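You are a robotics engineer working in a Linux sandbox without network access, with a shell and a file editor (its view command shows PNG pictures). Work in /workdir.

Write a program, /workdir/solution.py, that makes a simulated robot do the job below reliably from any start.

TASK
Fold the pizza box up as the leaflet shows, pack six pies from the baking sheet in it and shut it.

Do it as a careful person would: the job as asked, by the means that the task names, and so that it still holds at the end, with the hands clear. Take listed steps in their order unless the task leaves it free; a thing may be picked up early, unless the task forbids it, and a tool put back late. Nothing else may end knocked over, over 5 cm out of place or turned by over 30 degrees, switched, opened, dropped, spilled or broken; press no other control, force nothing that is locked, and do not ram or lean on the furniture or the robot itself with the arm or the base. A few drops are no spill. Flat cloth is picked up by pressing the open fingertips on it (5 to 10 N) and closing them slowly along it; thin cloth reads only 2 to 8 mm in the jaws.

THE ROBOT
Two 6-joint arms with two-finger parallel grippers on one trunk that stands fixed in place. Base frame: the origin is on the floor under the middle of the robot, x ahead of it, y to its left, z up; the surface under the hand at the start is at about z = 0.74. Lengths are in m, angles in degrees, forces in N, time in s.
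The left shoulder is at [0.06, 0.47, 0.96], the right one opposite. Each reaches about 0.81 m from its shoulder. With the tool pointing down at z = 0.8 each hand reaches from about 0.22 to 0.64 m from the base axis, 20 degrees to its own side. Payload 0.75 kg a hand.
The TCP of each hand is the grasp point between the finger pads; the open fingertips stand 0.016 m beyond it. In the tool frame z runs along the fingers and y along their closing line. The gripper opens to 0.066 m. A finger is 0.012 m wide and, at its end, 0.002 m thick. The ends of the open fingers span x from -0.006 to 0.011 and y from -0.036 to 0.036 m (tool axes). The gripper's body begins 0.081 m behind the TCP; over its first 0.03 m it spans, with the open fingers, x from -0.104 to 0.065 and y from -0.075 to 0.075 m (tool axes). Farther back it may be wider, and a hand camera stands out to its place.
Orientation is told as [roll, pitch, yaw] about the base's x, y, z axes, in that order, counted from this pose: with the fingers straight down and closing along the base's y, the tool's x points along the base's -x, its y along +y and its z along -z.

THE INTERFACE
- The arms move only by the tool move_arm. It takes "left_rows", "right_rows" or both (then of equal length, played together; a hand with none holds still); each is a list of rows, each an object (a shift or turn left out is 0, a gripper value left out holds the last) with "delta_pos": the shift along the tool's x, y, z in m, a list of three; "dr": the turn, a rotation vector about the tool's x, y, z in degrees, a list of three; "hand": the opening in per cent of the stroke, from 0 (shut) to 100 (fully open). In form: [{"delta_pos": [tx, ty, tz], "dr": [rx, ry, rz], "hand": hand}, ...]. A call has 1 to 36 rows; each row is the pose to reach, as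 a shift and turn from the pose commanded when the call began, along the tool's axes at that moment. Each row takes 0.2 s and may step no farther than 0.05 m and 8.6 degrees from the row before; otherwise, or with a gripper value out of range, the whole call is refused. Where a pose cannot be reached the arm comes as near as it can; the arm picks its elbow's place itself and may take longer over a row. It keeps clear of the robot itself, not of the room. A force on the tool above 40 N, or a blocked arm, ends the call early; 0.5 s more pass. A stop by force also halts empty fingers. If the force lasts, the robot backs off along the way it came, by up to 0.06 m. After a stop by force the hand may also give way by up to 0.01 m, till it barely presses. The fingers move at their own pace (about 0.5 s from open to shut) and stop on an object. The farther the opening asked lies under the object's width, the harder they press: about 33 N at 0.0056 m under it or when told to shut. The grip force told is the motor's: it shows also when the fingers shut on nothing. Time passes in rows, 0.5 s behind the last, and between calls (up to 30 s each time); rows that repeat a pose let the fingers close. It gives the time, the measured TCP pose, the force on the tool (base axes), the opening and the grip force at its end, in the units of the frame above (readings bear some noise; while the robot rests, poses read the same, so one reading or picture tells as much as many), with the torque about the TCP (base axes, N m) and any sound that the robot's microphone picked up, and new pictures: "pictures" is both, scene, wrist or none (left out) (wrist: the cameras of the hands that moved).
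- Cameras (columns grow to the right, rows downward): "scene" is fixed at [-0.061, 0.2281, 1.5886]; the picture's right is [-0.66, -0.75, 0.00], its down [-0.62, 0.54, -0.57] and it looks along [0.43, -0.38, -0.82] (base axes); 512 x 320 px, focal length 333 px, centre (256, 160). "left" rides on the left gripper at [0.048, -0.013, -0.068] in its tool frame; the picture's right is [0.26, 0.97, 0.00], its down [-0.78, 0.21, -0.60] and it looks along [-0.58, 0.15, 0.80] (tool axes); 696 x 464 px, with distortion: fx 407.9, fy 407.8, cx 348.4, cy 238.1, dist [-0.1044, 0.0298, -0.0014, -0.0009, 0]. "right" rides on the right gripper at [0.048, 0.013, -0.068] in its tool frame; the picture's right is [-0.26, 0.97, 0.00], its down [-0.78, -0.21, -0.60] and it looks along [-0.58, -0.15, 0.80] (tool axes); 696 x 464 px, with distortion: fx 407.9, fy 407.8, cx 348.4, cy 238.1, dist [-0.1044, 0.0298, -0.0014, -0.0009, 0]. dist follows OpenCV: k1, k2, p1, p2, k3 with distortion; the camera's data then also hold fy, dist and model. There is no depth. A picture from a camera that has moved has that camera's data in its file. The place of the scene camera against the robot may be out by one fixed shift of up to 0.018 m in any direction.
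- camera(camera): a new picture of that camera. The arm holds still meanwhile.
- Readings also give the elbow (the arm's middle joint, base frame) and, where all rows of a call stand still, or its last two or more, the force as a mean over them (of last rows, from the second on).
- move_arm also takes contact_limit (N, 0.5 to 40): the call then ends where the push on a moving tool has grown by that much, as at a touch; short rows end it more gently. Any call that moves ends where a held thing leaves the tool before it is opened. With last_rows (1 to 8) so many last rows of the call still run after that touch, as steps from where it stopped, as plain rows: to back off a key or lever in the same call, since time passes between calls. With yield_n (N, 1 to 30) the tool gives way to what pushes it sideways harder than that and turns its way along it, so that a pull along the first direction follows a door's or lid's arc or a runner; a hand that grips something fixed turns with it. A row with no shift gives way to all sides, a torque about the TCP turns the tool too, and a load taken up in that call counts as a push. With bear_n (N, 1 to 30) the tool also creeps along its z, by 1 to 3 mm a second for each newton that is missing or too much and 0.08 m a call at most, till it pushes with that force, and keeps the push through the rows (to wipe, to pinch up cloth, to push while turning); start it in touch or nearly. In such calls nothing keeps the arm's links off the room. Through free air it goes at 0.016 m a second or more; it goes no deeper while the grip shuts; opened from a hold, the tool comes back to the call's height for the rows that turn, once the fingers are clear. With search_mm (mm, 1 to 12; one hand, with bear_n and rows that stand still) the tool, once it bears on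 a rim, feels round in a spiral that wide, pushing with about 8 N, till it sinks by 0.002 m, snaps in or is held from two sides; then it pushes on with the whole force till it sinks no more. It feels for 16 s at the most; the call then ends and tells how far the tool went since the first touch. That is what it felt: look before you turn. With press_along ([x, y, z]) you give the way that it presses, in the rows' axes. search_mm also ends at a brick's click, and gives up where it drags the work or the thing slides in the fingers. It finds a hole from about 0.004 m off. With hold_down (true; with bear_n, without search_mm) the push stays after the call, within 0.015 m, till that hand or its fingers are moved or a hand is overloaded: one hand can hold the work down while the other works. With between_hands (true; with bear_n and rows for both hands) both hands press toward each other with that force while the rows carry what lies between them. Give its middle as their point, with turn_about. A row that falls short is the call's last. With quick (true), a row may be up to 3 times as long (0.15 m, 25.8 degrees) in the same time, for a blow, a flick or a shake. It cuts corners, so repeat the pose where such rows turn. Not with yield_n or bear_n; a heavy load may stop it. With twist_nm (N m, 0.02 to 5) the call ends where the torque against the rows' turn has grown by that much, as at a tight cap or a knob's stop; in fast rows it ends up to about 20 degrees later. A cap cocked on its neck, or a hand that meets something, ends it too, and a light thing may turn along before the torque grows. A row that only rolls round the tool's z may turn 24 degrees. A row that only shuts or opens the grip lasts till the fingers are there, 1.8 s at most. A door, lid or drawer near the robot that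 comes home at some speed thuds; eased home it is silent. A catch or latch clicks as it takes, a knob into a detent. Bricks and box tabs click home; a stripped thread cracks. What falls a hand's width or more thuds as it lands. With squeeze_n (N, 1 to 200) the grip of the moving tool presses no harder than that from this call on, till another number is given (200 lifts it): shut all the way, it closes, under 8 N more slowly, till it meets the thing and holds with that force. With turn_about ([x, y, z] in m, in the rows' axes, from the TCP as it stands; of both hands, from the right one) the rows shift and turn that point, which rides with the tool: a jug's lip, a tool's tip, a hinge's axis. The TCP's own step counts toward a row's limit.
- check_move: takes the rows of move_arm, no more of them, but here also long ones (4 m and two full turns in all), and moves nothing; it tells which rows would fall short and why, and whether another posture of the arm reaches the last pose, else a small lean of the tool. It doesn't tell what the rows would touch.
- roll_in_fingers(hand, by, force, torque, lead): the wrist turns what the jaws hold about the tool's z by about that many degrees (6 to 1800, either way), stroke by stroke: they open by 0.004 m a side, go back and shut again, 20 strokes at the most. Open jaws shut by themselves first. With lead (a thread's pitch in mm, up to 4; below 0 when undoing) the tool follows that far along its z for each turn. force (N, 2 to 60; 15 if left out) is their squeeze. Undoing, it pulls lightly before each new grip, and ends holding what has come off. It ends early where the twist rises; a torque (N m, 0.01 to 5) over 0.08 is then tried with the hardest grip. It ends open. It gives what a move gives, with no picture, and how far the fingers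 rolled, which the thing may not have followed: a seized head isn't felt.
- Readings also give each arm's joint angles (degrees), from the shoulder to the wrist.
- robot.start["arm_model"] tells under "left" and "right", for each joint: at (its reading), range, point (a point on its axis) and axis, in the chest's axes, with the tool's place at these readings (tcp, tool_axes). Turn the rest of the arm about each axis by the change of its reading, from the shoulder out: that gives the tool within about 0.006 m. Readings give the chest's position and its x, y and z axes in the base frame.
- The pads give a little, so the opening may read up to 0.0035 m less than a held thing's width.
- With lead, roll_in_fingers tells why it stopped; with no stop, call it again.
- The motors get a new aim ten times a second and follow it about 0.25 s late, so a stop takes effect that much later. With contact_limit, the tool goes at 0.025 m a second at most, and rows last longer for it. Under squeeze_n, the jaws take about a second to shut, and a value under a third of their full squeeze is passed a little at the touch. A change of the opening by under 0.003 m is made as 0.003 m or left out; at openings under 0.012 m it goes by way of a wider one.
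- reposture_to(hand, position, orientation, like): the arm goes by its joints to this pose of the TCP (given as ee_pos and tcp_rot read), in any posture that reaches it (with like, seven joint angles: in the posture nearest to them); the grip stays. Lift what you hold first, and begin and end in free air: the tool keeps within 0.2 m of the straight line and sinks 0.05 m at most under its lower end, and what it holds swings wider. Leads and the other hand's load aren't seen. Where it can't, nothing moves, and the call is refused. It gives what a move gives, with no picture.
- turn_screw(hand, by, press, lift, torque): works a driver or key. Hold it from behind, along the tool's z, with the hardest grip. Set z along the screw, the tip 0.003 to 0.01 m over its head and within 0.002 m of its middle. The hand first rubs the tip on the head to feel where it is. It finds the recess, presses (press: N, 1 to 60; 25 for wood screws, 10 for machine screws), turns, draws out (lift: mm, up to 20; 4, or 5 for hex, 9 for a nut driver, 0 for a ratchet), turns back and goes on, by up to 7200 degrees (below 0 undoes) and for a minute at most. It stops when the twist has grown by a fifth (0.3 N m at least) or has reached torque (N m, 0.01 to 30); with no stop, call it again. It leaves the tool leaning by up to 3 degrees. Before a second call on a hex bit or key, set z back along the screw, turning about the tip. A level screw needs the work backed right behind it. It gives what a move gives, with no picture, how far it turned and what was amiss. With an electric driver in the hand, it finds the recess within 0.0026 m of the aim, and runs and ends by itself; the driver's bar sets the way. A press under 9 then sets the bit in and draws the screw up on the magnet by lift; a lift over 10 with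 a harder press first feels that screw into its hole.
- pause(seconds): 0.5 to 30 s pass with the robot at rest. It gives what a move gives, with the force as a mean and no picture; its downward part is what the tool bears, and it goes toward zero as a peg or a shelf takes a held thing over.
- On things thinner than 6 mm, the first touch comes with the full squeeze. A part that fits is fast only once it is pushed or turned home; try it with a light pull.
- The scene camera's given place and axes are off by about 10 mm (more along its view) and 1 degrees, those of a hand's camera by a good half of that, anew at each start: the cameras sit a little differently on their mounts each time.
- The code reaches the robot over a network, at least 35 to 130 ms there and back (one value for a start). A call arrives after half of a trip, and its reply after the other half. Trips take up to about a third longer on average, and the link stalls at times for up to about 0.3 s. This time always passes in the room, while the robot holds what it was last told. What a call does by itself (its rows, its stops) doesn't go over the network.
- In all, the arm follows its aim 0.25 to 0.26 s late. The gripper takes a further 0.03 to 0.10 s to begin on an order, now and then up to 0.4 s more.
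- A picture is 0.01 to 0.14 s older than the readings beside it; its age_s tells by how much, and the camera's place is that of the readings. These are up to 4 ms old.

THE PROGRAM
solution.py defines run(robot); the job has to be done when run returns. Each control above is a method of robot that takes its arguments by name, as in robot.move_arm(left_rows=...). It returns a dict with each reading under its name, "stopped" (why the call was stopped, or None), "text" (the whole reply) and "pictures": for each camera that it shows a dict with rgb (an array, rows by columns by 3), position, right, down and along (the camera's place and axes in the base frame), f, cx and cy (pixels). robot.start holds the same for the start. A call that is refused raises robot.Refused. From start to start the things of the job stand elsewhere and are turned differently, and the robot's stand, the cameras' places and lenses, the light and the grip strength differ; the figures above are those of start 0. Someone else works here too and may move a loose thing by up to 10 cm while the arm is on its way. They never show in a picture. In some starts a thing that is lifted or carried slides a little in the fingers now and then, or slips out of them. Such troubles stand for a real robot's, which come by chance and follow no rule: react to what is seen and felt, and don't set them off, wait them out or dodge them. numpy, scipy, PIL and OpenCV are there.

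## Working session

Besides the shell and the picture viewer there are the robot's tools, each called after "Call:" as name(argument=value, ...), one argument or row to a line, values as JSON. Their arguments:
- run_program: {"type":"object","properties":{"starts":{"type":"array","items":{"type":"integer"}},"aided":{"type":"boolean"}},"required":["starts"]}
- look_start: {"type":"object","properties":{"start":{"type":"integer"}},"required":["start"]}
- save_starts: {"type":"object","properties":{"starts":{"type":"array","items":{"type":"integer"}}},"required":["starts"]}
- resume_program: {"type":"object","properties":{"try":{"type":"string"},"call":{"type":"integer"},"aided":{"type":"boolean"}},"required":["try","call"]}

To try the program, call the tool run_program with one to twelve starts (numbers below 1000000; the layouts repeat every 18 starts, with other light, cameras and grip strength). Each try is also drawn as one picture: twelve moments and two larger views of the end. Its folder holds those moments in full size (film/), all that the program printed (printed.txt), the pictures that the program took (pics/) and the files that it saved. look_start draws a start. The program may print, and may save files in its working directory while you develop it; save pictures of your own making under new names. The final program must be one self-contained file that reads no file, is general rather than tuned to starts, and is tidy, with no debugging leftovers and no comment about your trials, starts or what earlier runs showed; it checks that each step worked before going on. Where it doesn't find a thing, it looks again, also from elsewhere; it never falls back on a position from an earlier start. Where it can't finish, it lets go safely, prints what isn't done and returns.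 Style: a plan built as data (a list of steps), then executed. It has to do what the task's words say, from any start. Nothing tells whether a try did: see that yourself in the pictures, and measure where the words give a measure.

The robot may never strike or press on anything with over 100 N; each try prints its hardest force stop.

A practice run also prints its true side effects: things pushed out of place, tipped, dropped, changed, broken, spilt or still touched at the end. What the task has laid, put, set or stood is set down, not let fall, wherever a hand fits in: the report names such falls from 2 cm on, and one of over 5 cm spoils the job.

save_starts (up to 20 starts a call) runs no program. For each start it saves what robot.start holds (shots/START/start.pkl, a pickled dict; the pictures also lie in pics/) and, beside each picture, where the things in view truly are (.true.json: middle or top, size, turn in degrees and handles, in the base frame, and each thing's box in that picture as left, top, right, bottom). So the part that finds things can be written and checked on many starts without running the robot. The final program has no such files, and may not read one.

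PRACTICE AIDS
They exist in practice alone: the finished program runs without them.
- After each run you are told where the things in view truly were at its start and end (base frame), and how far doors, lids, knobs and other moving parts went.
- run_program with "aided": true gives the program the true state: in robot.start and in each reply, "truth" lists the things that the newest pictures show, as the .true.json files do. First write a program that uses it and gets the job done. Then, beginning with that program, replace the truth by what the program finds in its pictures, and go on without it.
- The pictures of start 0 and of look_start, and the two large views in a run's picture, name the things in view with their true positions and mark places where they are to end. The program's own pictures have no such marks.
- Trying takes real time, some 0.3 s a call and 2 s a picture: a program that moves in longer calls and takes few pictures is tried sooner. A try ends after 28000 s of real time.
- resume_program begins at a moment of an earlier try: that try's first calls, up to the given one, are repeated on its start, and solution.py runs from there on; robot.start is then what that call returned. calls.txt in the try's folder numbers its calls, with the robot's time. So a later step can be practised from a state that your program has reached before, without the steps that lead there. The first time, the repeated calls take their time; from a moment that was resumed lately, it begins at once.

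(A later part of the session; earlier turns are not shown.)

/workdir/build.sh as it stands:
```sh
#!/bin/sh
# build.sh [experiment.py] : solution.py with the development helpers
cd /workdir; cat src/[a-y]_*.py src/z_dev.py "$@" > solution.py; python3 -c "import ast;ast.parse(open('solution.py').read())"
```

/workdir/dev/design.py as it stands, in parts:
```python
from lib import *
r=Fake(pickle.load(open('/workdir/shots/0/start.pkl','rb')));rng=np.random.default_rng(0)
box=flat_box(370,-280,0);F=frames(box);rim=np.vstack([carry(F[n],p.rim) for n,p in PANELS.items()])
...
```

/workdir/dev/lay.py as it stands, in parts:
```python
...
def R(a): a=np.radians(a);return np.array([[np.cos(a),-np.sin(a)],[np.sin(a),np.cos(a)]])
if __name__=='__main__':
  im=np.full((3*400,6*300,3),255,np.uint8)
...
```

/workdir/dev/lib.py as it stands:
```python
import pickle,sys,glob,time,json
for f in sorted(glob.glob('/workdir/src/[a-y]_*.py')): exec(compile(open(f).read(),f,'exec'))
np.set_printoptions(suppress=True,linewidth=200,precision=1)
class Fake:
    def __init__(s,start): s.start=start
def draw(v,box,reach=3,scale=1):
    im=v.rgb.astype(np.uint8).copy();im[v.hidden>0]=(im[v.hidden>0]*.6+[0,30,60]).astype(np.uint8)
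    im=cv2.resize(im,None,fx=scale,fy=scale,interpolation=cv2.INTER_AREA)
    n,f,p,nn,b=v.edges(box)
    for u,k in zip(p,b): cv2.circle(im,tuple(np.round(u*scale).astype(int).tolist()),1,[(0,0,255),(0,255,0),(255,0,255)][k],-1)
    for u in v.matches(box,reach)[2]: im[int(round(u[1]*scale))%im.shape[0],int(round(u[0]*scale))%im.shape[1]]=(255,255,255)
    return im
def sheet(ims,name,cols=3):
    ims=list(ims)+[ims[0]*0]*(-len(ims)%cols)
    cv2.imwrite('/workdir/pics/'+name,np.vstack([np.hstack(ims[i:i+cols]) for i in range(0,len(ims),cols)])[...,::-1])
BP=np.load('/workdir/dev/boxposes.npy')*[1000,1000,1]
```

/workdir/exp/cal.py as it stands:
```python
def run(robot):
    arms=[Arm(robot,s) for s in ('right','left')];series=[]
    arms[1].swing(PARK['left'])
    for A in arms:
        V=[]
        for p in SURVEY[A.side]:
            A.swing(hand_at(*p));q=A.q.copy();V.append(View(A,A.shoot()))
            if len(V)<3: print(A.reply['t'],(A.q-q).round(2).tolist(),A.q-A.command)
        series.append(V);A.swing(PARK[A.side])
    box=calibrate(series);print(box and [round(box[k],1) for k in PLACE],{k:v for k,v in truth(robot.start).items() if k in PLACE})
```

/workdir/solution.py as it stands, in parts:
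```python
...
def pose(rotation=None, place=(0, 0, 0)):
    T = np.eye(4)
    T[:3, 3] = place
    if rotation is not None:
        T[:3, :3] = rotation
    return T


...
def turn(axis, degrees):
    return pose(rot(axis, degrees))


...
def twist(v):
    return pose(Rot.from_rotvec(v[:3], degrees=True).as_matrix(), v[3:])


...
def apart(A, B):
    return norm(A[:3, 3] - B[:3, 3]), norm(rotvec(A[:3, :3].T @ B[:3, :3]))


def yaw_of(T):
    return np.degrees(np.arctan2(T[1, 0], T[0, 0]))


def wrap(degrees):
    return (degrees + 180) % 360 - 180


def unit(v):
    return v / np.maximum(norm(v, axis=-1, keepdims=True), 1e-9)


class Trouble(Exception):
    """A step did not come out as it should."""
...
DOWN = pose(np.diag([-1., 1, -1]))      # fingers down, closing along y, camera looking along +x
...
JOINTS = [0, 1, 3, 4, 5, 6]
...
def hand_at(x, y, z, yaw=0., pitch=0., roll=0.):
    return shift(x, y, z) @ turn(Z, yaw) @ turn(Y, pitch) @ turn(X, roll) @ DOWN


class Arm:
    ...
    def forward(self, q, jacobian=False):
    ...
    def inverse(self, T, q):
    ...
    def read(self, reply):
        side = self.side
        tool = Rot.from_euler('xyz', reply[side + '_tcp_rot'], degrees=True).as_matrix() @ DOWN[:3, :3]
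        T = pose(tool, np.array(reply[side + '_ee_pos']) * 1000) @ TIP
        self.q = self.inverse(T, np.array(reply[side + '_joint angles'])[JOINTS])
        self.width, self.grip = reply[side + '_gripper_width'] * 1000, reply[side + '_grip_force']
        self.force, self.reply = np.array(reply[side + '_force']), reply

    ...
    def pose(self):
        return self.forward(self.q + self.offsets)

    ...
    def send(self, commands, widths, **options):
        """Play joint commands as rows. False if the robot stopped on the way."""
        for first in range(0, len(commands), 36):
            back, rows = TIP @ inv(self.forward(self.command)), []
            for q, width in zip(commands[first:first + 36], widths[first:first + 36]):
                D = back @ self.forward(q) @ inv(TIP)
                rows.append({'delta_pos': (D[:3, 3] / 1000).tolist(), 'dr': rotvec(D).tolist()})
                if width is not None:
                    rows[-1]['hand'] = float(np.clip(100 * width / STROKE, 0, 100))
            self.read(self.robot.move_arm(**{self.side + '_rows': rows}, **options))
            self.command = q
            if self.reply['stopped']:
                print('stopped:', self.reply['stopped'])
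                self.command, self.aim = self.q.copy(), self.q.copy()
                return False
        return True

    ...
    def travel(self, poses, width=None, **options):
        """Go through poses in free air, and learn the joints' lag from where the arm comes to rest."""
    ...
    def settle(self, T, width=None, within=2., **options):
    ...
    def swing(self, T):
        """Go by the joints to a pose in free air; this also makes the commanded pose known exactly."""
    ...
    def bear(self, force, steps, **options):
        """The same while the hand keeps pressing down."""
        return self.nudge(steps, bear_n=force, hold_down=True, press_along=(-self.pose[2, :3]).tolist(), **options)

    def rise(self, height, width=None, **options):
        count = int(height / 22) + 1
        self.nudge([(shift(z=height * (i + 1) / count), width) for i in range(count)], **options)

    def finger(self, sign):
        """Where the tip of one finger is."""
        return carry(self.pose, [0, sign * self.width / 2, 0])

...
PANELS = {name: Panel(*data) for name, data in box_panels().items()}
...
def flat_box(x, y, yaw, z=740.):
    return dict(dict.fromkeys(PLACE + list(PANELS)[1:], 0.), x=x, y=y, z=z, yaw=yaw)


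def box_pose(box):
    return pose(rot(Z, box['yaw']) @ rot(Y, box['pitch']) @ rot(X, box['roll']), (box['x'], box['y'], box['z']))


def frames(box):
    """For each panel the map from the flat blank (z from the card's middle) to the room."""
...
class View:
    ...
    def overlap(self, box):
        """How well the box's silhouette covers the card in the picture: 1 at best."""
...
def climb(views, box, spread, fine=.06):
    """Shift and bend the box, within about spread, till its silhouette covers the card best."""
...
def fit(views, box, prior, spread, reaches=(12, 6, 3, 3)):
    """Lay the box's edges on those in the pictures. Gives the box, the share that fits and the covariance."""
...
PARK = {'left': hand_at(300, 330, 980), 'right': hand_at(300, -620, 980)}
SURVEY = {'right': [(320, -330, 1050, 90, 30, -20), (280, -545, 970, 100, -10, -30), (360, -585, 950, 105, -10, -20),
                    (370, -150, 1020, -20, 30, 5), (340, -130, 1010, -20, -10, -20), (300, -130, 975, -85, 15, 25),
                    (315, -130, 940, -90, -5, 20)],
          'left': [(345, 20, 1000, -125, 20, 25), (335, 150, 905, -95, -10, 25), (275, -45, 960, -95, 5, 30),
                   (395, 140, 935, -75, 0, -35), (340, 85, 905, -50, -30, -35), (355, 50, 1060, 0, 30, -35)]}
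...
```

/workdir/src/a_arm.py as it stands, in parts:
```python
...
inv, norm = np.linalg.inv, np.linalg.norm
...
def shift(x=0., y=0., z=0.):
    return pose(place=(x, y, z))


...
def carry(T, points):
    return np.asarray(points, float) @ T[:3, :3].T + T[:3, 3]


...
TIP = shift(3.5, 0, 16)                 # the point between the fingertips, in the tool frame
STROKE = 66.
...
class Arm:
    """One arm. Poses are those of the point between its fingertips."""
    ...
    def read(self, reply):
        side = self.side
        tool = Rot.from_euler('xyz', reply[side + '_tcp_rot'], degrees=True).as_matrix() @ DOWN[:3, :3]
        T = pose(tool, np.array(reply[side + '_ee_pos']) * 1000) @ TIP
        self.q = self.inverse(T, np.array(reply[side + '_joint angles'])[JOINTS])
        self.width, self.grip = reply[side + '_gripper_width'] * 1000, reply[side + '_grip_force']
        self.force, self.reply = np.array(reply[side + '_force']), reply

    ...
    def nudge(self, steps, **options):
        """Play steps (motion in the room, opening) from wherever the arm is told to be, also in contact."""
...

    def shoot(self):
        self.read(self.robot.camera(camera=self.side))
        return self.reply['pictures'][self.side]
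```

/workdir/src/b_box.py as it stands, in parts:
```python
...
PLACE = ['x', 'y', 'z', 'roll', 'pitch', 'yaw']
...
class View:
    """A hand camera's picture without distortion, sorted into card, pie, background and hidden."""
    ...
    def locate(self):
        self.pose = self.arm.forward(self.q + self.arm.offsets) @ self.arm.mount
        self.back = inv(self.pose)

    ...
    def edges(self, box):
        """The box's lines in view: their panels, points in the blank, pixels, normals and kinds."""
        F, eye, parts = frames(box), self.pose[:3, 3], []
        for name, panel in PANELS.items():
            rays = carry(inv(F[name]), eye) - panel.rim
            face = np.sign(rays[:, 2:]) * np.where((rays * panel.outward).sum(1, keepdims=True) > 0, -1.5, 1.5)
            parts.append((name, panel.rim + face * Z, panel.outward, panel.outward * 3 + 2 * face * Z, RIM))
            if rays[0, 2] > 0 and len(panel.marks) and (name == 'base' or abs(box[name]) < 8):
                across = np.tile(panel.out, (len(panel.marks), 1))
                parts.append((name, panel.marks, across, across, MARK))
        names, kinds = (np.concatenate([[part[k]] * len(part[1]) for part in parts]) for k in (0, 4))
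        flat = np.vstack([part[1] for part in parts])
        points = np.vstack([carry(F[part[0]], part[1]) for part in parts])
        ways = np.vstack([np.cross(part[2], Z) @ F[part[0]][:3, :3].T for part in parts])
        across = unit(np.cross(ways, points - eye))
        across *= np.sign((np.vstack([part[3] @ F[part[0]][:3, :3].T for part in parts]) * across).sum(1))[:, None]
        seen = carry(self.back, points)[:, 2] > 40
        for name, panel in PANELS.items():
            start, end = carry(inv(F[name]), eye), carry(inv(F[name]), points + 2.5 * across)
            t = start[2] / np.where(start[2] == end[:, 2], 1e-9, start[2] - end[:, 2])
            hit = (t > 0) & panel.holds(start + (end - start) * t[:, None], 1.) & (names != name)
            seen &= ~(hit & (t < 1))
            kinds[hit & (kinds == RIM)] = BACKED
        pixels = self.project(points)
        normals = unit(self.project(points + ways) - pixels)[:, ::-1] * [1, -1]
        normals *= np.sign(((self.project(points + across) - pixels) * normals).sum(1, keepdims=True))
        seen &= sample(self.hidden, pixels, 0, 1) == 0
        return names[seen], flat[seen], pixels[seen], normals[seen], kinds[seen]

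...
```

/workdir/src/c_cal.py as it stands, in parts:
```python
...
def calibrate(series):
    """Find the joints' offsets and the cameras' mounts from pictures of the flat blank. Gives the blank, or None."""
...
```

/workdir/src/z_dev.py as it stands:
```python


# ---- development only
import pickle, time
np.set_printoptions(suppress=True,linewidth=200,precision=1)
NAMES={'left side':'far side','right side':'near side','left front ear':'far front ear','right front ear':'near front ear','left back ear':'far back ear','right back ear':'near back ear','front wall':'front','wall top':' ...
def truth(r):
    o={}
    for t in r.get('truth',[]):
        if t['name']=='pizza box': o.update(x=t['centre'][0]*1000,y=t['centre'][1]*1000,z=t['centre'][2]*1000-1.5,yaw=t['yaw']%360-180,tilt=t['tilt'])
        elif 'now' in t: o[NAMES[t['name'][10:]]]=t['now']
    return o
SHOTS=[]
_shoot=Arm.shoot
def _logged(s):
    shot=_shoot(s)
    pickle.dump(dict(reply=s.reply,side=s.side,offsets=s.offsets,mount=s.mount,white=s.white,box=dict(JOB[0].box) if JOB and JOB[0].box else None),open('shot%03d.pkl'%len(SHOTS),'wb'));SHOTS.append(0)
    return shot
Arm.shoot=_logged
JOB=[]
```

Call:
run_program(
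  starts=[0,13,5],
  aided=true,
)

```text
start 0: the program crashed; ended at 4 s after 3 calls; force stops 0; side effects: none; picture: runs/017_start0/film.png
truly, at the start (base frame, m): pizza box middle [0.368, -0.277, 0.741], turned 178.0 degrees; pie middle [0.316, 0.184, 0.755], turned -74.0 degrees; pizza box inside top [0.368, -0.279, 0.743], turned 178.0 degrees; pie middle [0.413, 0.118, 0.755], turned 138.0 degrees; pie middle [0.479, 0.215, 0.755], turned -148.0 degrees; pie middle [0.331, 0.102, 0.755], turned 175.0 degrees; pie middle [0.494, 0.134, 0.755], turned 101.0 degrees; pie middle [0.397, 0.2, 0.755], turned -111.0 degrees; baking sheet middle [0.405, 0.159, 0.744], turned 101.0 degrees; pizza box front wall middle [0.373, -0.145, 0.741], turned to -0.0 degrees (shut 90.0, open 0.0); pizza box wall top middle [0.374, -0.116, 0.741], turned to -0.0 degrees (shut 90.0, open 0.0); pizza box right front ear middle [0.246, -0.14, 0.741], turned to -0.0 degrees (shut 90.0, open 0.0); pizza box inner wall middle [0.375, -0.088, 0.741], turned to 0.0 degrees (shut 90.0, open 0.0); pizza box right side middle [0.241, -0.273, 0.741], turned to 0.0 degrees (shut 90.0, open 0.0); pizza box left front ear middle [0.5, -0.149, 0.741], turned to -0.0 degrees (shut 90.0, open 0.0); pizza box left side middle [0.495, -0.281, 0.741], turned to 0.0 degrees (shut 90.0, open 0.0)
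truly, at the end (base frame, m): pizza box middle [0.368, -0.277, 0.741], turned 178.0 degrees; pie middle [0.316, 0.184, 0.755], turned -74.0 degrees; pizza box inside top [0.368, -0.279, 0.743], turned 178.0 degrees; pie middle [0.413, 0.118, 0.755], turned 138.0 degrees; pie middle [0.479, 0.215, 0.755], turned -148.0 degrees; pie middle [0.331, 0.102, 0.755], turned 175.0 degrees; pie middle [0.494, 0.134, 0.755], turned 101.0 degrees; pie middle [0.397, 0.2, 0.755], turned -111.0 degrees; baking sheet middle [0.405, 0.159, 0.744], turned 101.0 degrees; pizza box right side middle [0.241, -0.273, 0.741], turned to 0.0 degrees (shut 90.0, open 0.0); pizza box back wall middle [0.364, -0.409, 0.741], turned to -0.0 degrees (shut 90.0, open 0.0); pizza box right back ear middle [0.237, -0.404, 0.741], turned to 0.0 degrees (shut 90.0, open 0.0); pizza box front wall middle [0.373, -0.145, 0.741], turned to -0.0 degrees (shut 90.0, open 0.0); pizza box left side middle [0.495, -0.281, 0.741], turned to 0.0 degrees (shut 90.0, open 0.0); pizza box right front ear middle [0.246, -0.14, 0.741], turned to -0.0 degrees (shut 90.0, open 0.0); pizza box left back ear middle [0.491, -0.413, 0.741], turned to 0.0 degrees (shut 90.0, open 0.0)
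truly, parts that move: pizza box front wall turns from 90 (shut) to 0 (open) degrees: -0 at the start, -0 to -0 on the way, -0 at the end; pizza box wall top turns from 90 (shut) to 0 (open) degrees: -0 at the start, -0 to -0 on the way, -0 at the end; pizza box right front ear turns from 90 (shut) to 0 (open) degrees: -0 at the start, -0 to -0 on the way, -0 at the end; pizza box inner wall turns from 90 (shut) to 0 (open) degrees: 0 at the start, 0 to 0 on the way, 0 at the end; pizza box right side turns from 90 (shut) to 0 (open) degrees: 0 at the start, 0 to 0 on the way, 0 at the end; pizza box left front ear turns from 90 (shut) to 0 (open) degrees: -0 at the start, -0 to -0 on the way, -0 at the end; pizza box left side turns from 90 (shut) to 0 (open) degrees: 0 at the start, 0 to 0 on the way, 0 at the end; pizza box back wall turns from 90 (shut) to 0 (open) degrees: -0 at the start, -0 to -0 on the way, -0 at the end
Traceback (most recent call last):
  File "solution.py", line 646, in run
    A.swing(hand_at(*p));q=A.q.copy();V.append(View(A,A.shoot()))
                                                      ~~~~~~~^^
  File "solution.py", line 635, in _logged
    shot=_shoot(s)
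  File "solution.py", line 256, in shoot
    self.read(self.robot.camera(camera=self.side))
    ~~~~~~~~~^^^^^^^^^^^^^^^^^^^^^^^^^^^^^^^^^^^^^
  File "solution.py", line 143, in read
    tool = Rot.from_euler('xyz', reply[side + '_tcp_rot'], degrees=True).as_matrix() @ DOWN[:3, :3]
                                 ~~~~~^^^^^^^^^^^^^^^^^^^
KeyError: 'right_tcp_rot'

start 13: the program crashed; ended at 4 s after 3 calls; force stops 0; side effects: none; picture: runs/017_start13/film.png
truly, at the start (base frame, m): pizza box middle [0.348, -0.313, 0.741], turned -178.0 degrees; pie middle [0.236, 0.046, 0.755], turned -86.0 degrees; pizza box inside top [0.348, -0.314, 0.743], turned -178.0 degrees; pie middle [0.401, 0.057, 0.755], turned -12.0 degrees; pie middle [0.324, -0.031, 0.755], turned 62.0 degrees; pie middle [0.242, -0.037, 0.755], turned 25.0 degrees; pie middle [0.319, 0.051, 0.755], turned -49.0 degrees; pie middle [0.407, -0.026, 0.755], turned 99.0 degrees; baking sheet middle [0.322, 0.01, 0.744], turned -86.0 degrees; pizza box front wall middle [0.344, -0.18, 0.741], turned to -0.0 degrees (shut 90.0, open 0.0); pizza box inner wall middle [0.342, -0.123, 0.741], turned to 0.0 degrees (shut 90.0, open 0.0); pizza box wall top middle [0.343, -0.152, 0.741], turned to -0.0 degrees (shut 90.0, open 0.0); pizza box left front ear middle [0.471, -0.176, 0.741], turned to -0.0 degrees (shut 90.0, open 0.0); pizza box right front ear middle [0.217, -0.184, 0.741], turned to -0.0 degrees (shut 90.0, open 0.0); pizza box left side middle [0.475, -0.309, 0.741], turned to 0.0 degrees (shut 90.0, open 0.0); pizza box right side middle [0.221, -0.317, 0.741], turned to 0.0 degrees (shut 90.0, open 0.0)
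truly, at the end (base frame, m): pizza box middle [0.348, -0.313, 0.741], turned -178.0 degrees; pie middle [0.236, 0.046, 0.755], turned -86.0 degrees; pizza box inside top [0.348, -0.314, 0.743], turned -178.0 degrees; pie middle [0.401, 0.057, 0.755], turned -12.0 degrees; pie middle [0.324, -0.031, 0.755], turned 62.0 degrees; pie middle [0.242, -0.037, 0.755], turned 25.0 degrees; pie middle [0.319, 0.051, 0.755], turned -49.0 degrees; pie middle [0.407, -0.026, 0.755], turned 99.0 degrees; pizza box right side middle [0.221, -0.317, 0.741], turned to 0.0 degrees (shut 90.0, open 0.0); pizza box back wall middle [0.352, -0.445, 0.741], turned to -0.0 degrees (shut 90.0, open 0.0); pizza box front wall middle [0.344, -0.18, 0.741], turned to -0.0 degrees (shut 90.0, open 0.0); pizza box right back ear middle [0.225, -0.448, 0.741], turned to 0.0 degrees (shut 90.0, open 0.0); pizza box left side middle [0.475, -0.309, 0.741], turned to 0.0 degrees (shut 90.0, open 0.0); pizza box right front ear middle [0.217, -0.184, 0.741], turned to -0.0 degrees (shut 90.0, open 0.0); pizza box wall top middle [0.343, -0.152, 0.741], turned to -0.0 degrees (shut 90.0, open 0.0); pizza box inner wall middle [0.342, -0.123, 0.741], turned to 0.0 degrees (shut 90.0, open 0.0)
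truly, parts that move: pizza box front wall turns from 90 (shut) to 0 (open) degrees: -0 at the start, -0 to -0 on the way, -0 at the end; pizza box inner wall turns from 90 (shut) to 0 (open) degrees: 0 at the start, 0 to 0 on the way, 0 at the end; pizza box wall top turns from 90 (shut) to 0 (open) degrees: -0 at the start, -0 to -0 on the way, -0 at the end; pizza box left front ear turns from 90 (shut) to 0 (open) degrees: -0 at the start, -0 to -0 on the way, -0 at the end; pizza box right front ear turns from 90 (shut) to 0 (open) degrees: -0 at the start, -0 to -0 on the way, -0 at the end; pizza box left side turns from 90 (shut) to 0 (open) degrees: 0 at the start, 0 to 0 on the way, 0 at the end; pizza box right side turns from 90 (shut) to 0 (open) degrees: 0 at the start, 0 to 0 on the way, 0 at the end; pizza box back wall turns from 90 (shut) to 0 (open) degrees: -0 at the start, -0 to -0 on the way, -0 at the end
Traceback (most recent call last):
  File "solution.py", line 646, in run
    A.swing(hand_at(*p));q=A.q.copy();V.append(View(A,A.shoot()))
                                                      ~~~~~~~^^
  File "solution.py", line 635, in _logged
    shot=_shoot(s)
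  File "solution.py", line 256, in shoot
    self.read(self.robot.camera(camera=self.side))
    ~~~~~~~~~^^^^^^^^^^^^^^^^^^^^^^^^^^^^^^^^^^^^^
  File "solution.py", line 143, in read
    tool = Rot.from_euler('xyz', reply[side + '_tcp_rot'], degrees=True).as_matrix() @ DOWN[:3, :3]
                                 ~~~~~^^^^^^^^^^^^^^^^^^^
KeyError: 'right_tcp_rot'

start 5: the program crashed; ended at 3 s after 3 calls; force stops 0; side effects: none; picture: runs/017_start5/film.png
truly, at the start (base frame, m): pizza box middle [0.393, -0.109, 0.741], turned -163.0 degrees; pie middle [0.472, 0.185, 0.755], turned 154.0 degrees; pizza box inside top [0.393, -0.111, 0.743], turned -163.0 degrees; pie middle [0.486, 0.267, 0.755], turned -95.0 degrees; pie middle [0.636, 0.157, 0.755], turned 80.0 degrees; pie middle [0.65, 0.239, 0.755], turned -169.0 degrees; pie middle [0.554, 0.171, 0.755], turned 117.0 degrees; pie middle [0.568, 0.253, 0.755], turned -132.0 degrees; pizza box right front ear middle [0.232, -0.021, 0.741], turned to -0.0 degrees (shut 90.0, open 0.0); pizza box right side middle [0.272, -0.147, 0.741], turned to 0.0 degrees (shut 90.0, open 0.0); pizza box front wall middle [0.353, 0.017, 0.741], turned to -0.0 degrees (shut 90.0, open 0.0); pizza box wall top middle [0.344, 0.045, 0.741], turned to -0.0 degrees (shut 90.0, open 0.0); pizza box inner wall middle [0.336, 0.072, 0.741], turned to 0.0 degrees (shut 90.0, open 0.0); baking sheet middle [0.561, 0.212, 0.744], turned 80.0 degrees; pizza box left front ear middle [0.474, 0.055, 0.741], turned to -0.0 degrees (shut 90.0, open 0.0); pizza box right back ear middle [0.311, -0.273, 0.741], turned to 0.0 degrees (shut 90.0, open 0.0)
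truly, at the end (base frame, m): pizza box middle [0.393, -0.109, 0.741], turned -163.0 degrees; pie middle [0.472, 0.185, 0.755], turned 154.0 degrees; pizza box inside top [0.393, -0.111, 0.743], turned -163.0 degrees; pie middle [0.486, 0.267, 0.755], turned -95.0 degrees; pie middle [0.636, 0.157, 0.755], turned 80.0 degrees; pie middle [0.65, 0.239, 0.755], turned -169.0 degrees; pie middle [0.554, 0.171, 0.755], turned 117.0 degrees; pie middle [0.568, 0.253, 0.755], turned -132.0 degrees; pizza box right back ear middle [0.311, -0.273, 0.741], turned to 0.0 degrees (shut 90.0, open 0.0); pizza box right lid wing middle [0.36, -0.395, 0.741], turned to 0.0 degrees (shut 90.0, open 0.0); pizza box back wall middle [0.433, -0.235, 0.741], turned to -0.0 degrees (shut 90.0, open 0.0); pizza box lid middle [0.471, -0.356, 0.741], turned to 0.0 degrees (shut 90.0, open 0.0); pizza box right side middle [0.272, -0.147, 0.741], turned to 0.0 degrees (shut 90.0, open 0.0); pizza box inner wall middle [0.336, 0.072, 0.741], turned to 0.0 degrees (shut 90.0, open 0.0); baking sheet middle [0.561, 0.212, 0.744], turned 80.0 degrees; pizza box wall top middle [0.344, 0.045, 0.741], turned to -0.0 degrees (shut 90.0, open 0.0)
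truly, parts that move: pizza box right front ear turns from 90 (shut) to 0 (open) degrees: -0 at the start, -0 to -0 on the way, -0 at the end; pizza box right side turns from 90 (shut) to 0 (open) degrees: 0 at the start, 0 to 0 on the way, 0 at the end; pizza box front wall turns from 90 (shut) to 0 (open) degrees: -0 at the start, -0 to -0 on the way, -0 at the end; pizza box wall top turns from 90 (shut) to 0 (open) degrees: -0 at the start, -0 to -0 on the way, -0 at the end; pizza box inner wall turns from 90 (shut) to 0 (open) degrees: 0 at the start, 0 to 0 on the way, 0 at the end; pizza box left front ear turns from 90 (shut) to 0 (open) degrees: -0 at the start, -0 to -0 on the way, -0 at the end; pizza box right back ear turns from 90 (shut) to 0 (open) degrees: 0 at the start, 0 to 0 on the way, 0 at the end; pizza box right lid wing turns from 90 (shut) to 0 (open) degrees: 0 at the start, 0 to 0 on the way, 0 at the end
Traceback (most recent call last):
  File "solution.py", line 646, in run
    A.swing(hand_at(*p));q=A.q.copy();V.append(View(A,A.shoot()))
                                                      ~~~~~~~^^
  File "solution.py", line 635, in _logged
    shot=_shoot(s)
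  File "solution.py", line 256, in shoot
    self.read(self.robot.camera(camera=self.side))
    ~~~~~~~~~^^^^^^^^^^^^^^^^^^^^^^^^^^^^^^^^^^^^^
  File "solution.py", line 143, in read
    tool = Rot.from_euler('xyz', reply[side + '_tcp_rot'], degrees=True).as_matrix() @ DOWN[:3, :3]
                                 ~~~~~^^^^^^^^^^^^^^^^^^^
KeyError: 'right_tcp_rot'
```

```bash
cd /workdir; python3 - <<'E'
s=open('src/a_arm.py').read()
s=s.replace("""    def shoot(self):
        self.read(self.robot.camera(camera=self.side))
""","""    def shoot(self, width=STROKE):
        self.nudge([(shift(), width)], pictures='wrist', squeeze_n=200)
""")
open('src/a_arm.py','w').write(s)
E
sed -i 's/def _logged(s):/def _logged(s,*a):/; s/shot=_shoot(s)/shot=_shoot(s,*a)/' src/z_dev.py; ./build.sh exp/cal.py
```

```text
(no output)
```

Call:
run_program(
  starts=[0],
  aided=true,
)

```text
start 0: the program crashed; ended at 43 s after 29 calls; force stops 0; side effects: none; picture: runs/018_start0/film.png
truly, at the start (base frame, m): pizza box middle [0.368, -0.277, 0.741], turned 178.0 degrees; pie middle [0.316, 0.184, 0.755], turned -74.0 degrees; pizza box inside top [0.368, -0.279, 0.743], turned 178.0 degrees; pie middle [0.413, 0.118, 0.755], turned 138.0 degrees; pie middle [0.479, 0.215, 0.755], turned -148.0 degrees; pie middle [0.331, 0.102, 0.755], turned 175.0 degrees; pie middle [0.494, 0.134, 0.755], turned 101.0 degrees; pie middle [0.397, 0.2, 0.755], turned -111.0 degrees; baking sheet middle [0.405, 0.159, 0.744], turned 101.0 degrees; pizza box front wall middle [0.373, -0.145, 0.741], turned to -0.0 degrees (shut 90.0, open 0.0); pizza box wall top middle [0.374, -0.116, 0.741], turned to -0.0 degrees (shut 90.0, open 0.0); pizza box right front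 ear middle [0.246, -0.14, 0.741], turned to -0.0 degrees (shut 90.0, open 0.0); pizza box inner wall middle [0.375, -0.088, 0.741], turned to 0.0 degrees (shut 90.0, open 0.0); pizza box right side middle [0.241, -0.273, 0.741], turned to 0.0 degrees (shut 90.0, open 0.0); pizza box left front ear middle [0.5, -0.149, 0.741], turned to -0.0 degrees (shut 90.0, open 0.0); pizza box left side middle [0.495, -0.281, 0.741], turned to 0.0 degrees (shut 90.0, open 0.0)
truly, at the end (base frame, m): pizza box middle [0.368, -0.277, 0.741], turned 178.0 degrees; pie middle [0.316, 0.184, 0.755], turned -74.0 degrees; pizza box inside top [0.368, -0.279, 0.743], turned 178.0 degrees; pie middle [0.413, 0.118, 0.755], turned 138.0 degrees; pie middle [0.479, 0.215, 0.755], turned -148.0 degrees; pie middle [0.331, 0.102, 0.755], turned 175.0 degrees; pie middle [0.494, 0.134, 0.755], turned 101.0 degrees; pie middle [0.397, 0.2, 0.755], turned -111.0 degrees; pizza box lid flap middle [0.355, -0.658, 0.741], turned to 0.0 degrees (shut 90.0, open 0.0); pizza box lid middle [0.359, -0.536, 0.741], turned to 0.0 degrees (shut 90.0, open 0.0); pizza box right lid wing middle [0.242, -0.536, 0.741], turned to 0.0 degrees (shut 90.0, open 0.0); pizza box left lid wing middle [0.477, -0.544, 0.741], turned to 0.0 degrees (shut 90.0, open 0.0); baking sheet middle [0.405, 0.159, 0.744], turned 101.0 degrees; pizza box back wall middle [0.364, -0.409, 0.741], turned to -0.0 degrees (shut 90.0, open 0.0); pizza box right back ear middle [0.237, -0.404, 0.741], turned to 0.0 degrees (shut 90.0, open 0.0); pizza box left back ear middle [0.491, -0.413, 0.741], turned to 0.0 degrees (shut 90.0, open 0.0)
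truly, parts that move: pizza box front wall turns from 90 (shut) to 0 (open) degrees: -0 at the start, -0 to -0 on the way, -0 at the end; pizza box wall top turns from 90 (shut) to 0 (open) degrees: -0 at the start, -0 to -0 on the way, -0 at the end; pizza box right front ear turns from 90 (shut) to 0 (open) degrees: -0 at the start, -0 to -0 on the way, -0 at the end; pizza box inner wall turns from 90 (shut) to 0 (open) degrees: 0 at the start, 0 to 0 on the way, 0 at the end; pizza box right side turns from 90 (shut) to 0 (open) degrees: 0 at the start, 0 to 0 on the way, 0 at the end; pizza box left front ear turns from 90 (shut) to 0 (open) degrees: -0 at the start, -0 to -0 on the way, -0 at the end; pizza box left side turns from 90 (shut) to 0 (open) degrees: 0 at the start, 0 to 0 on the way, 0 at the end; pizza box back wall turns from 90 (shut) to 0 (open) degrees: -0 at the start, -0 to -0 on the way, -0 at the end
4.3 [0.01, 0.04, 0.1, -0.04, 0.1, 0.02] [-0.1  1.2  0.   0.3  0.1  0.2]
7.8 [-0.21, -0.06, 0.18, 0.23, -0.13, -0.25] [ 0.2  0.5  0.1 -0.5  0.2  0.1]
27.4 [0.02, 0.1, -0.1, -0.06, -0.07, 0.03] [ 0.1  0.3  1.1  0.3 -0.2  0.3]
29.9 [-0.01, -0.03, 0.14, 0.0, -0.19, 0.05] [ 0.3  1.5 -0.1 -0.3  0.5  0.2]
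Traceback (most recent call last):
  File "solution.py", line 649, in run
    box=calibrate(series);print(box and [round(box[k],1) for k in PLACE],{k:v for k,v in truth(robot.start).items() if k in PLACE})
  File "solution.py", line 583, in calibrate
    seen, share, doubt = fit([view], rough, rough, LOOSE)
                         ~~~^^^^^^^^^^^^^^^^^^^^^^^^^^^^^
  File "solution.py", line 491, in fit
    pairs = [view.matches(box, reach) for view in views]
             ~~~~~~~~~~~~^^^^^^^^^^^^
  File "solution.py", line 450, in matches
    names, flat, pixels, normals, kinds = self.edges(box)
                                          ~~~~~~~~~~^^^^^
  File "solution.py", line 426, in edges
    if rays[0, 2] > 0 and len(panel.marks) and (name == 'base' or abs(box[name]) < 8):
       ~~~~^^^^^^
IndexError: index 0 is out of bounds for axis 0 with size 0
```

```bash
cd /workdir; python3 - <<'E'
s=open('src/b_box.py').read()
s=s.replace("""            rays = carry(inv(F[name]), eye) - panel.rim
            face = np.sign(rays[:, 2:]) * np.where((rays * panel.outward).sum(1, keepdims=True) > 0, -1.5, 1.5)
""","""            spot = carry(inv(F[name]), eye)
            face = np.sign(spot[2]) * np.where(((spot - panel.rim) * panel.outward).sum(1, keepdims=True) > 0, -1.5, 1.5)
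""").replace("if rays[0, 2] > 0 and len","if spot[2] > 0 and len")
open('src/b_box.py','w').write(s)
E
cat >> dev/lib.py <<'E'
exec(open('/workdir/src/z_dev.py').read().split('SHOTS=')[0])
def load(run,idx=None,calibrated=True):
    st=int(run.split('start')[1])%18;r=Fake(pickle.load(open(f'/workdir/shots/{st}/start.pkl','rb')));arms={s:Arm(r,s) for s in('right','left')};V=[]
    fs=sorted(glob.glob(f'/workdir/runs/{run}/shot*.pkl'))
    for f in (fs if idx is None else [fs[i] for i in idx]):
        d=pickle.load(open(f,'rb'));A=arms[d['side']];A.offsets,A.mount,A.white=d['offsets'],d['mount'],d['white'];A.read(d['reply'])
        v=View(A,d['reply']['pictures'][d['side']]);v.truth=truth(d['reply']);v.box=d['box'];V.append(v)
    return V
E
cat > dev/t2.py <<'E'
from lib import *
V=load(sys.argv[1],range(13));t=time.time()
box=calibrate([V[:7],V[7:]]);print(time.time()-t,[round(box[k],1) for k in PLACE],V[0].truth)
for v in V: v.locate()
for v in (V[0],V[7]): print((TIP@v.arm.mount)[:3,3])
sheet([draw(v,box,scale=.5) for v in V[:12]],'a.png',4)
E
python3 dev/t2.py 018_start0
```

```text
calibration [1.9 0.5 0.9 1.1 1.2 2.4 0.6 0.9 1.1 1.3 0.9 1.1 1. ] [  -0.3   -0.1    0.1    1.7   -0.7    1.7    0.2    0.    -0.    -0.     0.2   -0.    -0.2    0.     0.1   -0.5    0.5    0.2   -0.     0.1    0.    -0.3   -0.1   -0.   369.5 -274.6   -1.8  739.8]
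6.729875802993774 [np.float64(369.5), np.float64(-274.6), np.float64(739.8), 0.0, 0.0, np.float64(-1.8)] {'x': 368.0, 'y': -277.0, 'z': 739.5, 'yaw': -2.0, 'tilt': 0, 'near side': 0.0, 'back': -0.0, 'near back ear': 0.0, 'front': -0.0, 'far side': 0.0, 'near front ear': -0.0, 'far back ear': 0.0}
[ 44.2  11.6 -53.6]
[ 50.1 -11.9 -66.3]Traceback (most recent call last):
  File "/workdir/dev/t2.py", line 6, in <module>
    sheet([draw(v,box,scale=.5) for v in V[:12]],'a.png',4)
           ~~~~^^^^^^^^^^^^^^^^
  File "/workdir/dev/lib.py", line 10, in draw
    for u,k in zip(p,b): cv2.circle(im,tuple(np.round(u*scale).astype(int).tolist()),1,[(0,0,255),(0,255,0),(255,0,255)][k],-1)
                                                                                       ~~~~~~~~~~~~~~~~~~~~~~~~~~~~~~~~~^^^
TypeError: list indices must be integers or slices, not numpy.float64
```

View /workdir/pics/a.png

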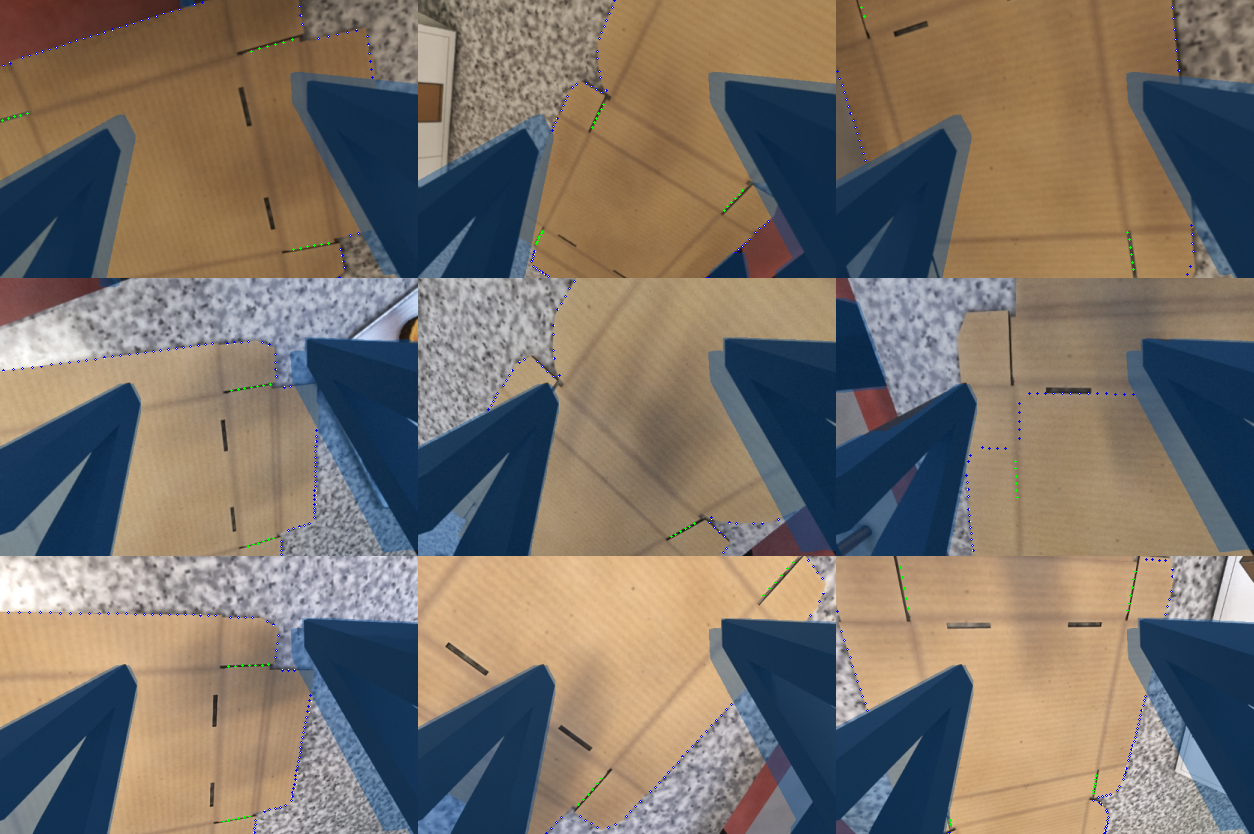

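```bash
cd /workdir; sed -i 's/\[(0,0,255),(0,255,0),(255,0,255)\]\[k\]/[(0,0,255),(0,255,0),(255,0,255)][int(k)]/' dev/lib.py
cat > src/d_job.py <<'E'


# ------------------------------------------------------------------ the job

STILL = (shift(), None)
ON_TABLE = dict(z=1.5, roll=.3, pitch=.3)
CREASES = {     # where a flap is pinched along its crease, and the way the camera looks meanwhile
    'far side': (0, Y), 'near side': (0, Y), 'top': (0, X), 'flap': (0, X), 'far wing': (0, -Y), 'near wing': (0, -Y)}


def about(point, axis, degrees):
    return shift(*point) @ turn(axis, degrees) @ shift(*-point)


def ramp(count):
    return np.arange(1, count + 1) / count


class Job:
    def __init__(self, robot):
        self.robot, self.left, self.right = robot, Arm(robot, 'left'), Arm(robot, 'right')
        self.box = self.table = None

    # -------------------------------------------------------------- looking

    def survey(self):
        """Find the blank, and with it how the arms and their cameras truly stand."""
        self.left.swing(PARK['left'])
        for _ in range(3):
            series = []
            for arm in (self.right, self.left):
                series.append([])
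                for place in SURVEY[arm.side]:
                    arm.swing(hand_at(*place))
                    series[-1].append(View(arm, arm.shoot()))
                arm.swing(PARK[arm.side])
            self.box = calibrate(series)
            if self.box:
                self.table = self.box['z']
                return
        raise Trouble('the blank was not found')

    def match(self, views, start, hinges):
        spread = dict(x=12, y=12, yaw=4, **hinges)
        rough = climb(views, dict(start, z=self.table, roll=0, pitch=0), spread)
        box, share, _ = fit(views, rough, rough, dict(spread, **ON_TABLE))
        return share + 2 * np.mean([view.overlap(box) for view in views]), share, box

    def look(self, arm, T, hinges={}, guesses=({},)):
        """Bring the box's place and the angles of those hinges up to date with a picture from T."""
        arm.swing(T)
        view = View(arm, arm.shoot())
        _, share, box = max((self.match([view], dict(self.box, **guess), hinges) for guess in guesses),
                            key=lambda result: result[0])
        report(self, view, box, share, hinges)     # DEV
        self.box = box

    def crease(self, name, along=0.):
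        """A frame on the table under a crease of a panel lying flat: x points out over the flap."""
        panel = PANELS[name]
        F = frames(self.box)[panel.parent]
        out = F[:3, :3] @ panel.out
        return shift(*carry(F, panel.middle + along * panel.axis - 1.5 * Z)) @ turn(Z, np.degrees(np.arctan2(out[1], out[0])))

    def edge(self, name):
        """How far out and how high the end of a flap stands from its crease."""
        last = 'lip' if name == 'top' else name
        end = carry(frames(self.box)[last], PANELS[last].middle + PANELS[last].out * PANELS[last].length)
        return carry(inv(self.crease(name)), end)[[0, 2]] - [0, 1.5]

    def slope(self, name):
        return np.degrees(np.arctan2(*self.edge(name)[::-1]))

    # -------------------------------------------------------------- folding with one hand

    def over(self, name, height, lean=0.):
        """The right hand open above a flap, one fingertip just inside the crease; and which finger that is."""
        along, way = CREASES[name]
        C = self.crease(name, along)
        sign = np.sign(C[:3, 1] @ box_pose(self.box)[:3, :3] @ way)
        return C @ shift(-6, 0, height) @ turn(Y, -lean) @ shift(STROKE / 2) @ turn(Z, 90 * sign) @ DOWN, sign

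    def inspect(self, name, angles):
        self.look(self.right, self.over(name, 125)[0], {name: 10}, [{name: angle} for angle in angles])

    def straddle(self, name, force):
        """Press the card down with one fingertip at the crease; the other stands beyond the flap."""
        arm = self.right
        arm.travel([self.over(name, 62, -3)[0], self.over(name, 22, -3)[0]], STROKE)
        arm.settle(self.over(name, 9, -3.5)[0], STROKE, step=8, angle=5)
        home = unit((arm.points[0] - arm.pose[:3, 3]) * [1, 1, 0])
        arm.bear(force, [(shift(*4 * home), None)] * 8)
        show(self, name, 'bear')     # DEV

    def pry(self, name, roll=42.):
        """Pinch the flap by its edge and roll the hand over the fingertip that holds the card down."""
        arm, C, sign = self.right, self.crease(name), self.over(name, 0)[1]
        self.straddle(name, 24)
        inward = -C[:3, 0]
        closing = arm.width - self.edge(name)[0] - 5
        arm.bear(24, [(shift(*inward * (closing / 2 + 1)), 22)] * 6, squeeze_n=21)
        show(self, name, 'close')     # DEV
        steps = [(shift(*inward * min(10, 35 * t)) @ about(arm.finger(sign), C[:3, 1], -roll * t), None) for t in ramp(14)]
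        arm.bear(24, steps + steps[-1:] * 12)
        show(self, name, 'roll')     # DEV
        away = unit(arm.finger(-sign) - arm.finger(sign))
        arm.bear(8, [(shift(*away * 6), arm.width + 12)] * 3, squeeze_n=200)
        show(self, name, 'open')     # DEV
        arm.rise(80)

    def stand(self, name):
        """Shut the jaws on a slanting flap so that it stands up between them, and lean it over to set its crease."""
        arm, C, sign = self.right, self.crease(name), self.over(name, 0)[1]
        self.straddle(name, 24)
        width = arm.width
        steps = [(shift(*-C[:3, 0] * width * t / 2), width * (1 - t)) for t in ramp(14)]
        arm.bear(18, steps + steps[-1:] * 4, squeeze_n=200)
        show(self, name, 'shut')     # DEV
        if arm.width < 8:
            tips = arm.pose[:3, 3]
            arm.bear(12, [(about(tips, C[:3, 1], -46 * t), None) for t in ramp(12)])
            show(self, name, 'lean')     # DEV
            arm.read(self.robot.pause(seconds=15))
            show(self, name, 'held')     # DEV
            arm.bear(6, [(about(tips, C[:3, 1], 52 * t), None) for t in ramp(10)])
        arm.bear(4, [(shift(), arm.width + 14)] * 3)
        show(self, name, 'open')     # DEV
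        arm.rise(90)

    def raise_flap(self, name, goal):
        """Bend a flap up from flat till it keeps that angle."""
        self.inspect(name, [self.box[name]])
        for _ in range(9):
            slope = self.slope(name)
            if slope >= goal:
                return
            if slope < 26:
                self.pry(name)
                self.inspect(name, [slope, slope + 15, slope + 30])
            else:
                self.stand(name)
                self.inspect(name, [slope, 55, 80])
        raise Trouble(f'the {name} does not stay up')

    def gripping(self, name, point, lift=0.):
        """The right hand coming down on a standing panel, its fingertips at a point of it."""
        F = frames(self.box)[name]
        across = F[:3, 2]
        down = unit(across * across[2] - Z)
        T = pose(np.c_[np.cross(across, down), across, down], carry(F, point) - lift * down)
        return T if T[1, 0] < 0 else T @ turn(Z, 180)

    def move_box(self, x, y):
        """Take the box by its far side and set it square at that place."""
        arm = self.right
        for _ in range(3):
            if np.hypot(self.box['x'] - x, self.box['y'] - y) < 10 and abs(self.box['yaw']) < 3:
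                return
            spot = (128, -40, 0)
            arm.travel([self.gripping('far side', spot, 60), self.gripping('far side', spot)], 44)
            arm.nudge([(shift(), 0)] * 4, squeeze_n=200)
            goal = dict(self.box, x=x, y=y, yaw=0)
            motion = box_pose(goal) @ inv(box_pose(self.box))
            arm.travel([motion @ arm.pose], step=15, angle=3)
            self.box = goal
            arm.nudge([(shift(), 30)] * 3)
            arm.rise(70)
            self.inspect('far side', [self.box['far side']])
        raise Trouble('the box does not move to its place')

    def fold_ear(self, name):
        """Take an ear by its faces, press the box down through it and turn it in, well past its angle."""
        arm, panel = self.right, PANELS[name]
        spot = np.sign(panel.middle[0]) * 131 * X + panel.out * (panel.at + 38)
        sense = np.sign(panel.middle[0] * panel.out[1])     # the way it turns, seen from above

        def hand(lift):
            T = self.gripping(name, spot, lift)
            return T if wrap(yaw_of(T @ DOWN) + sense * (70 - self.box[name])) ** 2 < 90 ** 2 else T @ turn(Z, 180)

        self.look(arm, hand(100))
        for _ in range(3):
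            arm.travel([hand(40)], 40)
            arm.settle(hand(0), 40, within=3)
            arm.nudge([(shift(), 0)] * 4, squeeze_n=200)
            arm.bear(12, [STILL] * 5)
            show(self, name, 'grip')     # DEV
            F = frames(self.box)[panel.parent]
            hinge, axis = carry(F, panel.middle), F[:3, :3] @ panel.axis
            arm.bear(12, [(about(hinge, axis, (145 - self.box[name]) * t), None) for t in ramp(24)])
            show(self, name, 'turn')     # DEV
            arm.read(self.robot.pause(seconds=12))
            arm.bear(8, [(about(hinge, axis, -62 * t), None) for t in ramp(10)])
            arm.bear(3, [(shift(), 24)] * 3)
            show(self, name, 'open')     # DEV
            arm.rise(80)
            self.box[name] = 82
            self.look(arm, hand(110), {name: 10, panel.parent: 5})
            return
E
cat >> src/z_dev.py <<'E'
def report(job,view,box,share,hinges):
    t=truth(view.arm.reply)
    d=np.array([box[k]-t[k] for k in('x','y','z','yaw')]) if 'x' in t else ''
    print(f" look{len(SHOTS)-1} sh{share:.2f} ov{view.overlap(box):.2f} at {box['x']:.0f},{box['y']:.0f},{box['yaw']:.0f} err{d}",*[f"{k}={box[k]:.0f}/{t.get(k)}" for k in hinges])
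def show(job,name,tag,A=None):
    A=A or job.right;t=truth(A.reply);b=dict(job.box,**{k:t[k] for k in('x','y') if k in t})
    keep=job.box;job.box=b;C=job.crease(name);job.box=keep
    T=inv(C)@A.pose;a,o=sorted((carry(inv(C),A.finger(s)) for s in(1,-1)),key=lambda p:p[0])
    print(f"   {tag} in {a[0]:.0f},{a[2]:.0f} out {o[0]:.0f},{o[2]:.0f} l{np.degrees(np.arctan2(T[0,2],-T[2,2])):.0f} F{A.force[0]:.0f},{A.force[1]:.0f},{A.force[2]:.0f} w{A.width:.0f} g{A.grip:.0f} d{b['x']-keep['x']:.0f},{b['y']-keep['y']:.0f},{t.get('yaw',0)-keep['yaw']:.0f} t{t.get('tilt')} a{t.get(name)} {(A.reply['stopped'] or '')[:40]}")
class Counted:
    def __init__(s,robot,n): s.robot,s.n,s.start,s.Refused=robot,n,robot.start,robot.Refused
    def __getattr__(s,k):
        def f(**a): s.n+=1;return getattr(s.robot,k)(**a)
        return f
def play(robot,plan,state=None):
    d=pickle.load(open(state,'rb')) if state else {'n':0}
    if state:
        robot.start.setdefault('arm_model',d['start']['arm_model']);robot.start['pictures']=d['start']['pictures']
    R=Counted(robot,d['n']);job=Job(R);JOB.append(job)
    if state:
        job.__dict__.update(d['job'])
        for A in (job.left,job.right): A.__dict__.update(d[A.side])
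    for step,*args in plan:
        print('==',step if isinstance(step,str) else step.__name__,*args,'@',R.n)
        (getattr(job,step) if isinstance(step,str) else lambda *a:step(job,*a))(*args)
        pickle.dump(dict(n=R.n,start=d.get('start',robot.start),job={k:v for k,v in job.__dict__.items() if k not in('robot','left','right')},
            **{A.side:{k:v for k,v in A.__dict__.items() if k!='robot'} for A in(job.left,job.right)}),open(f'state{R.n}.pkl','wb'))
    print('== end @',R.n)
E
cat > exp/e1.py <<'E'
def run(robot):
    play(robot,[('survey',),('raise_flap','far side',70),('move_box',382,-290),('raise_flap','near side',70),('raise_flap','top',18),('fold_ear','far front ear'),('fold_ear','near back ear')])
E
./build.sh exp/e1.py
cat > dev/fake.py <<'E'
# kinematic stand-in: checks the code paths and the reach, with stored pictures
from lib import *
exec(open('/workdir/solution.py').read())
import os;os.makedirs('/tmp/fk',exist_ok=True);os.chdir('/tmp/fk')
class Robot:
    class Refused(Exception): pass
    def __init__(s):
        s.start=pickle.load(open('/workdir/shots/0/start.pkl','rb'));s.A={k:Arm(s,k) for k in('left','right')};s.r=dict(s.start);s.low=[]
    def put(s,side,T,w=None):
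        A=s.A[side];q=A.inverse(T@TIP,A.q)
        if apart(A.forward(q),T@TIP)[0]>1 or (q<A.range[:,0]).any() or (q>A.range[:,1]).any() or q[2]<15: print('!! reach',side,T[:3,3],q)
        if abs(q-A.q).max()>25 and w!='j': print('!! jump',side,A.q,q)
        A.q=q;s.r=dict(s.r);s.r[side+'_ee_pos']=T[:3,3]/1000;s.r[side+'_tcp_rot']=Rot.from_matrix((T@DOWN)[:3,:3]).as_euler('xyz',degrees=True);s.r[side+'_joint angles']=np.insert(q,2,0)
        if w is not None and w!='j': s.r[side+'_gripper_width']=max(w*.00066,.002)
    def move_arm(s,**a):
        for side in s.A:
            rows=a.get(side+'_rows',[]);assert len(rows)<=36;T=s.A[side].forward(s.A[side].q)@inv(TIP);P=np.eye(4)
            for r in rows:
                D=twist(np.r_[r['dr'],np.array(r['delta_pos'])*1000]);f,t=apart(P,D);assert f<50 and t<8.6,(f,t);P=D;s.put(side,T@D,r.get('hand'))
        return s.r
    def reposture_to(s,hand,position,orientation,like):
        s.A[hand].q=np.array(like)[JOINTS];s.put(hand,pose(Rot.from_euler('xyz',orientation,degrees=True).as_matrix(),np.array(position)*1000)@DOWN,'j');return s.r
    def pause(s,seconds): return s.r
def survey(s): s.box=flat_box(368,-277,-2);s.table=740
def look(s,arm,T,hinges={},guesses=({},)): arm.swing(T);s.box.update(guesses[-1])
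Job.survey=survey;Job.look=look;show=lambda *a:0
if __name__=='__main__': run(Robot())
E
python3 dev/fake.py
```

```text
== survey @ 0
== raise_flap far side 70 @ 0
!! jump right [ 34.4  29.5 121.2 -82.8  18.6  24.4] [ 32.8  29.3 118.2 -57.4  17.9  -2.2]
== move_box 382 -290 @ 21
== raise_flap near side 70 @ 27
== raise_flap top 18 @ 46
== fold_ear far front ear @ 55
== fold_ear near back ear @ 66
== end @ 77
```

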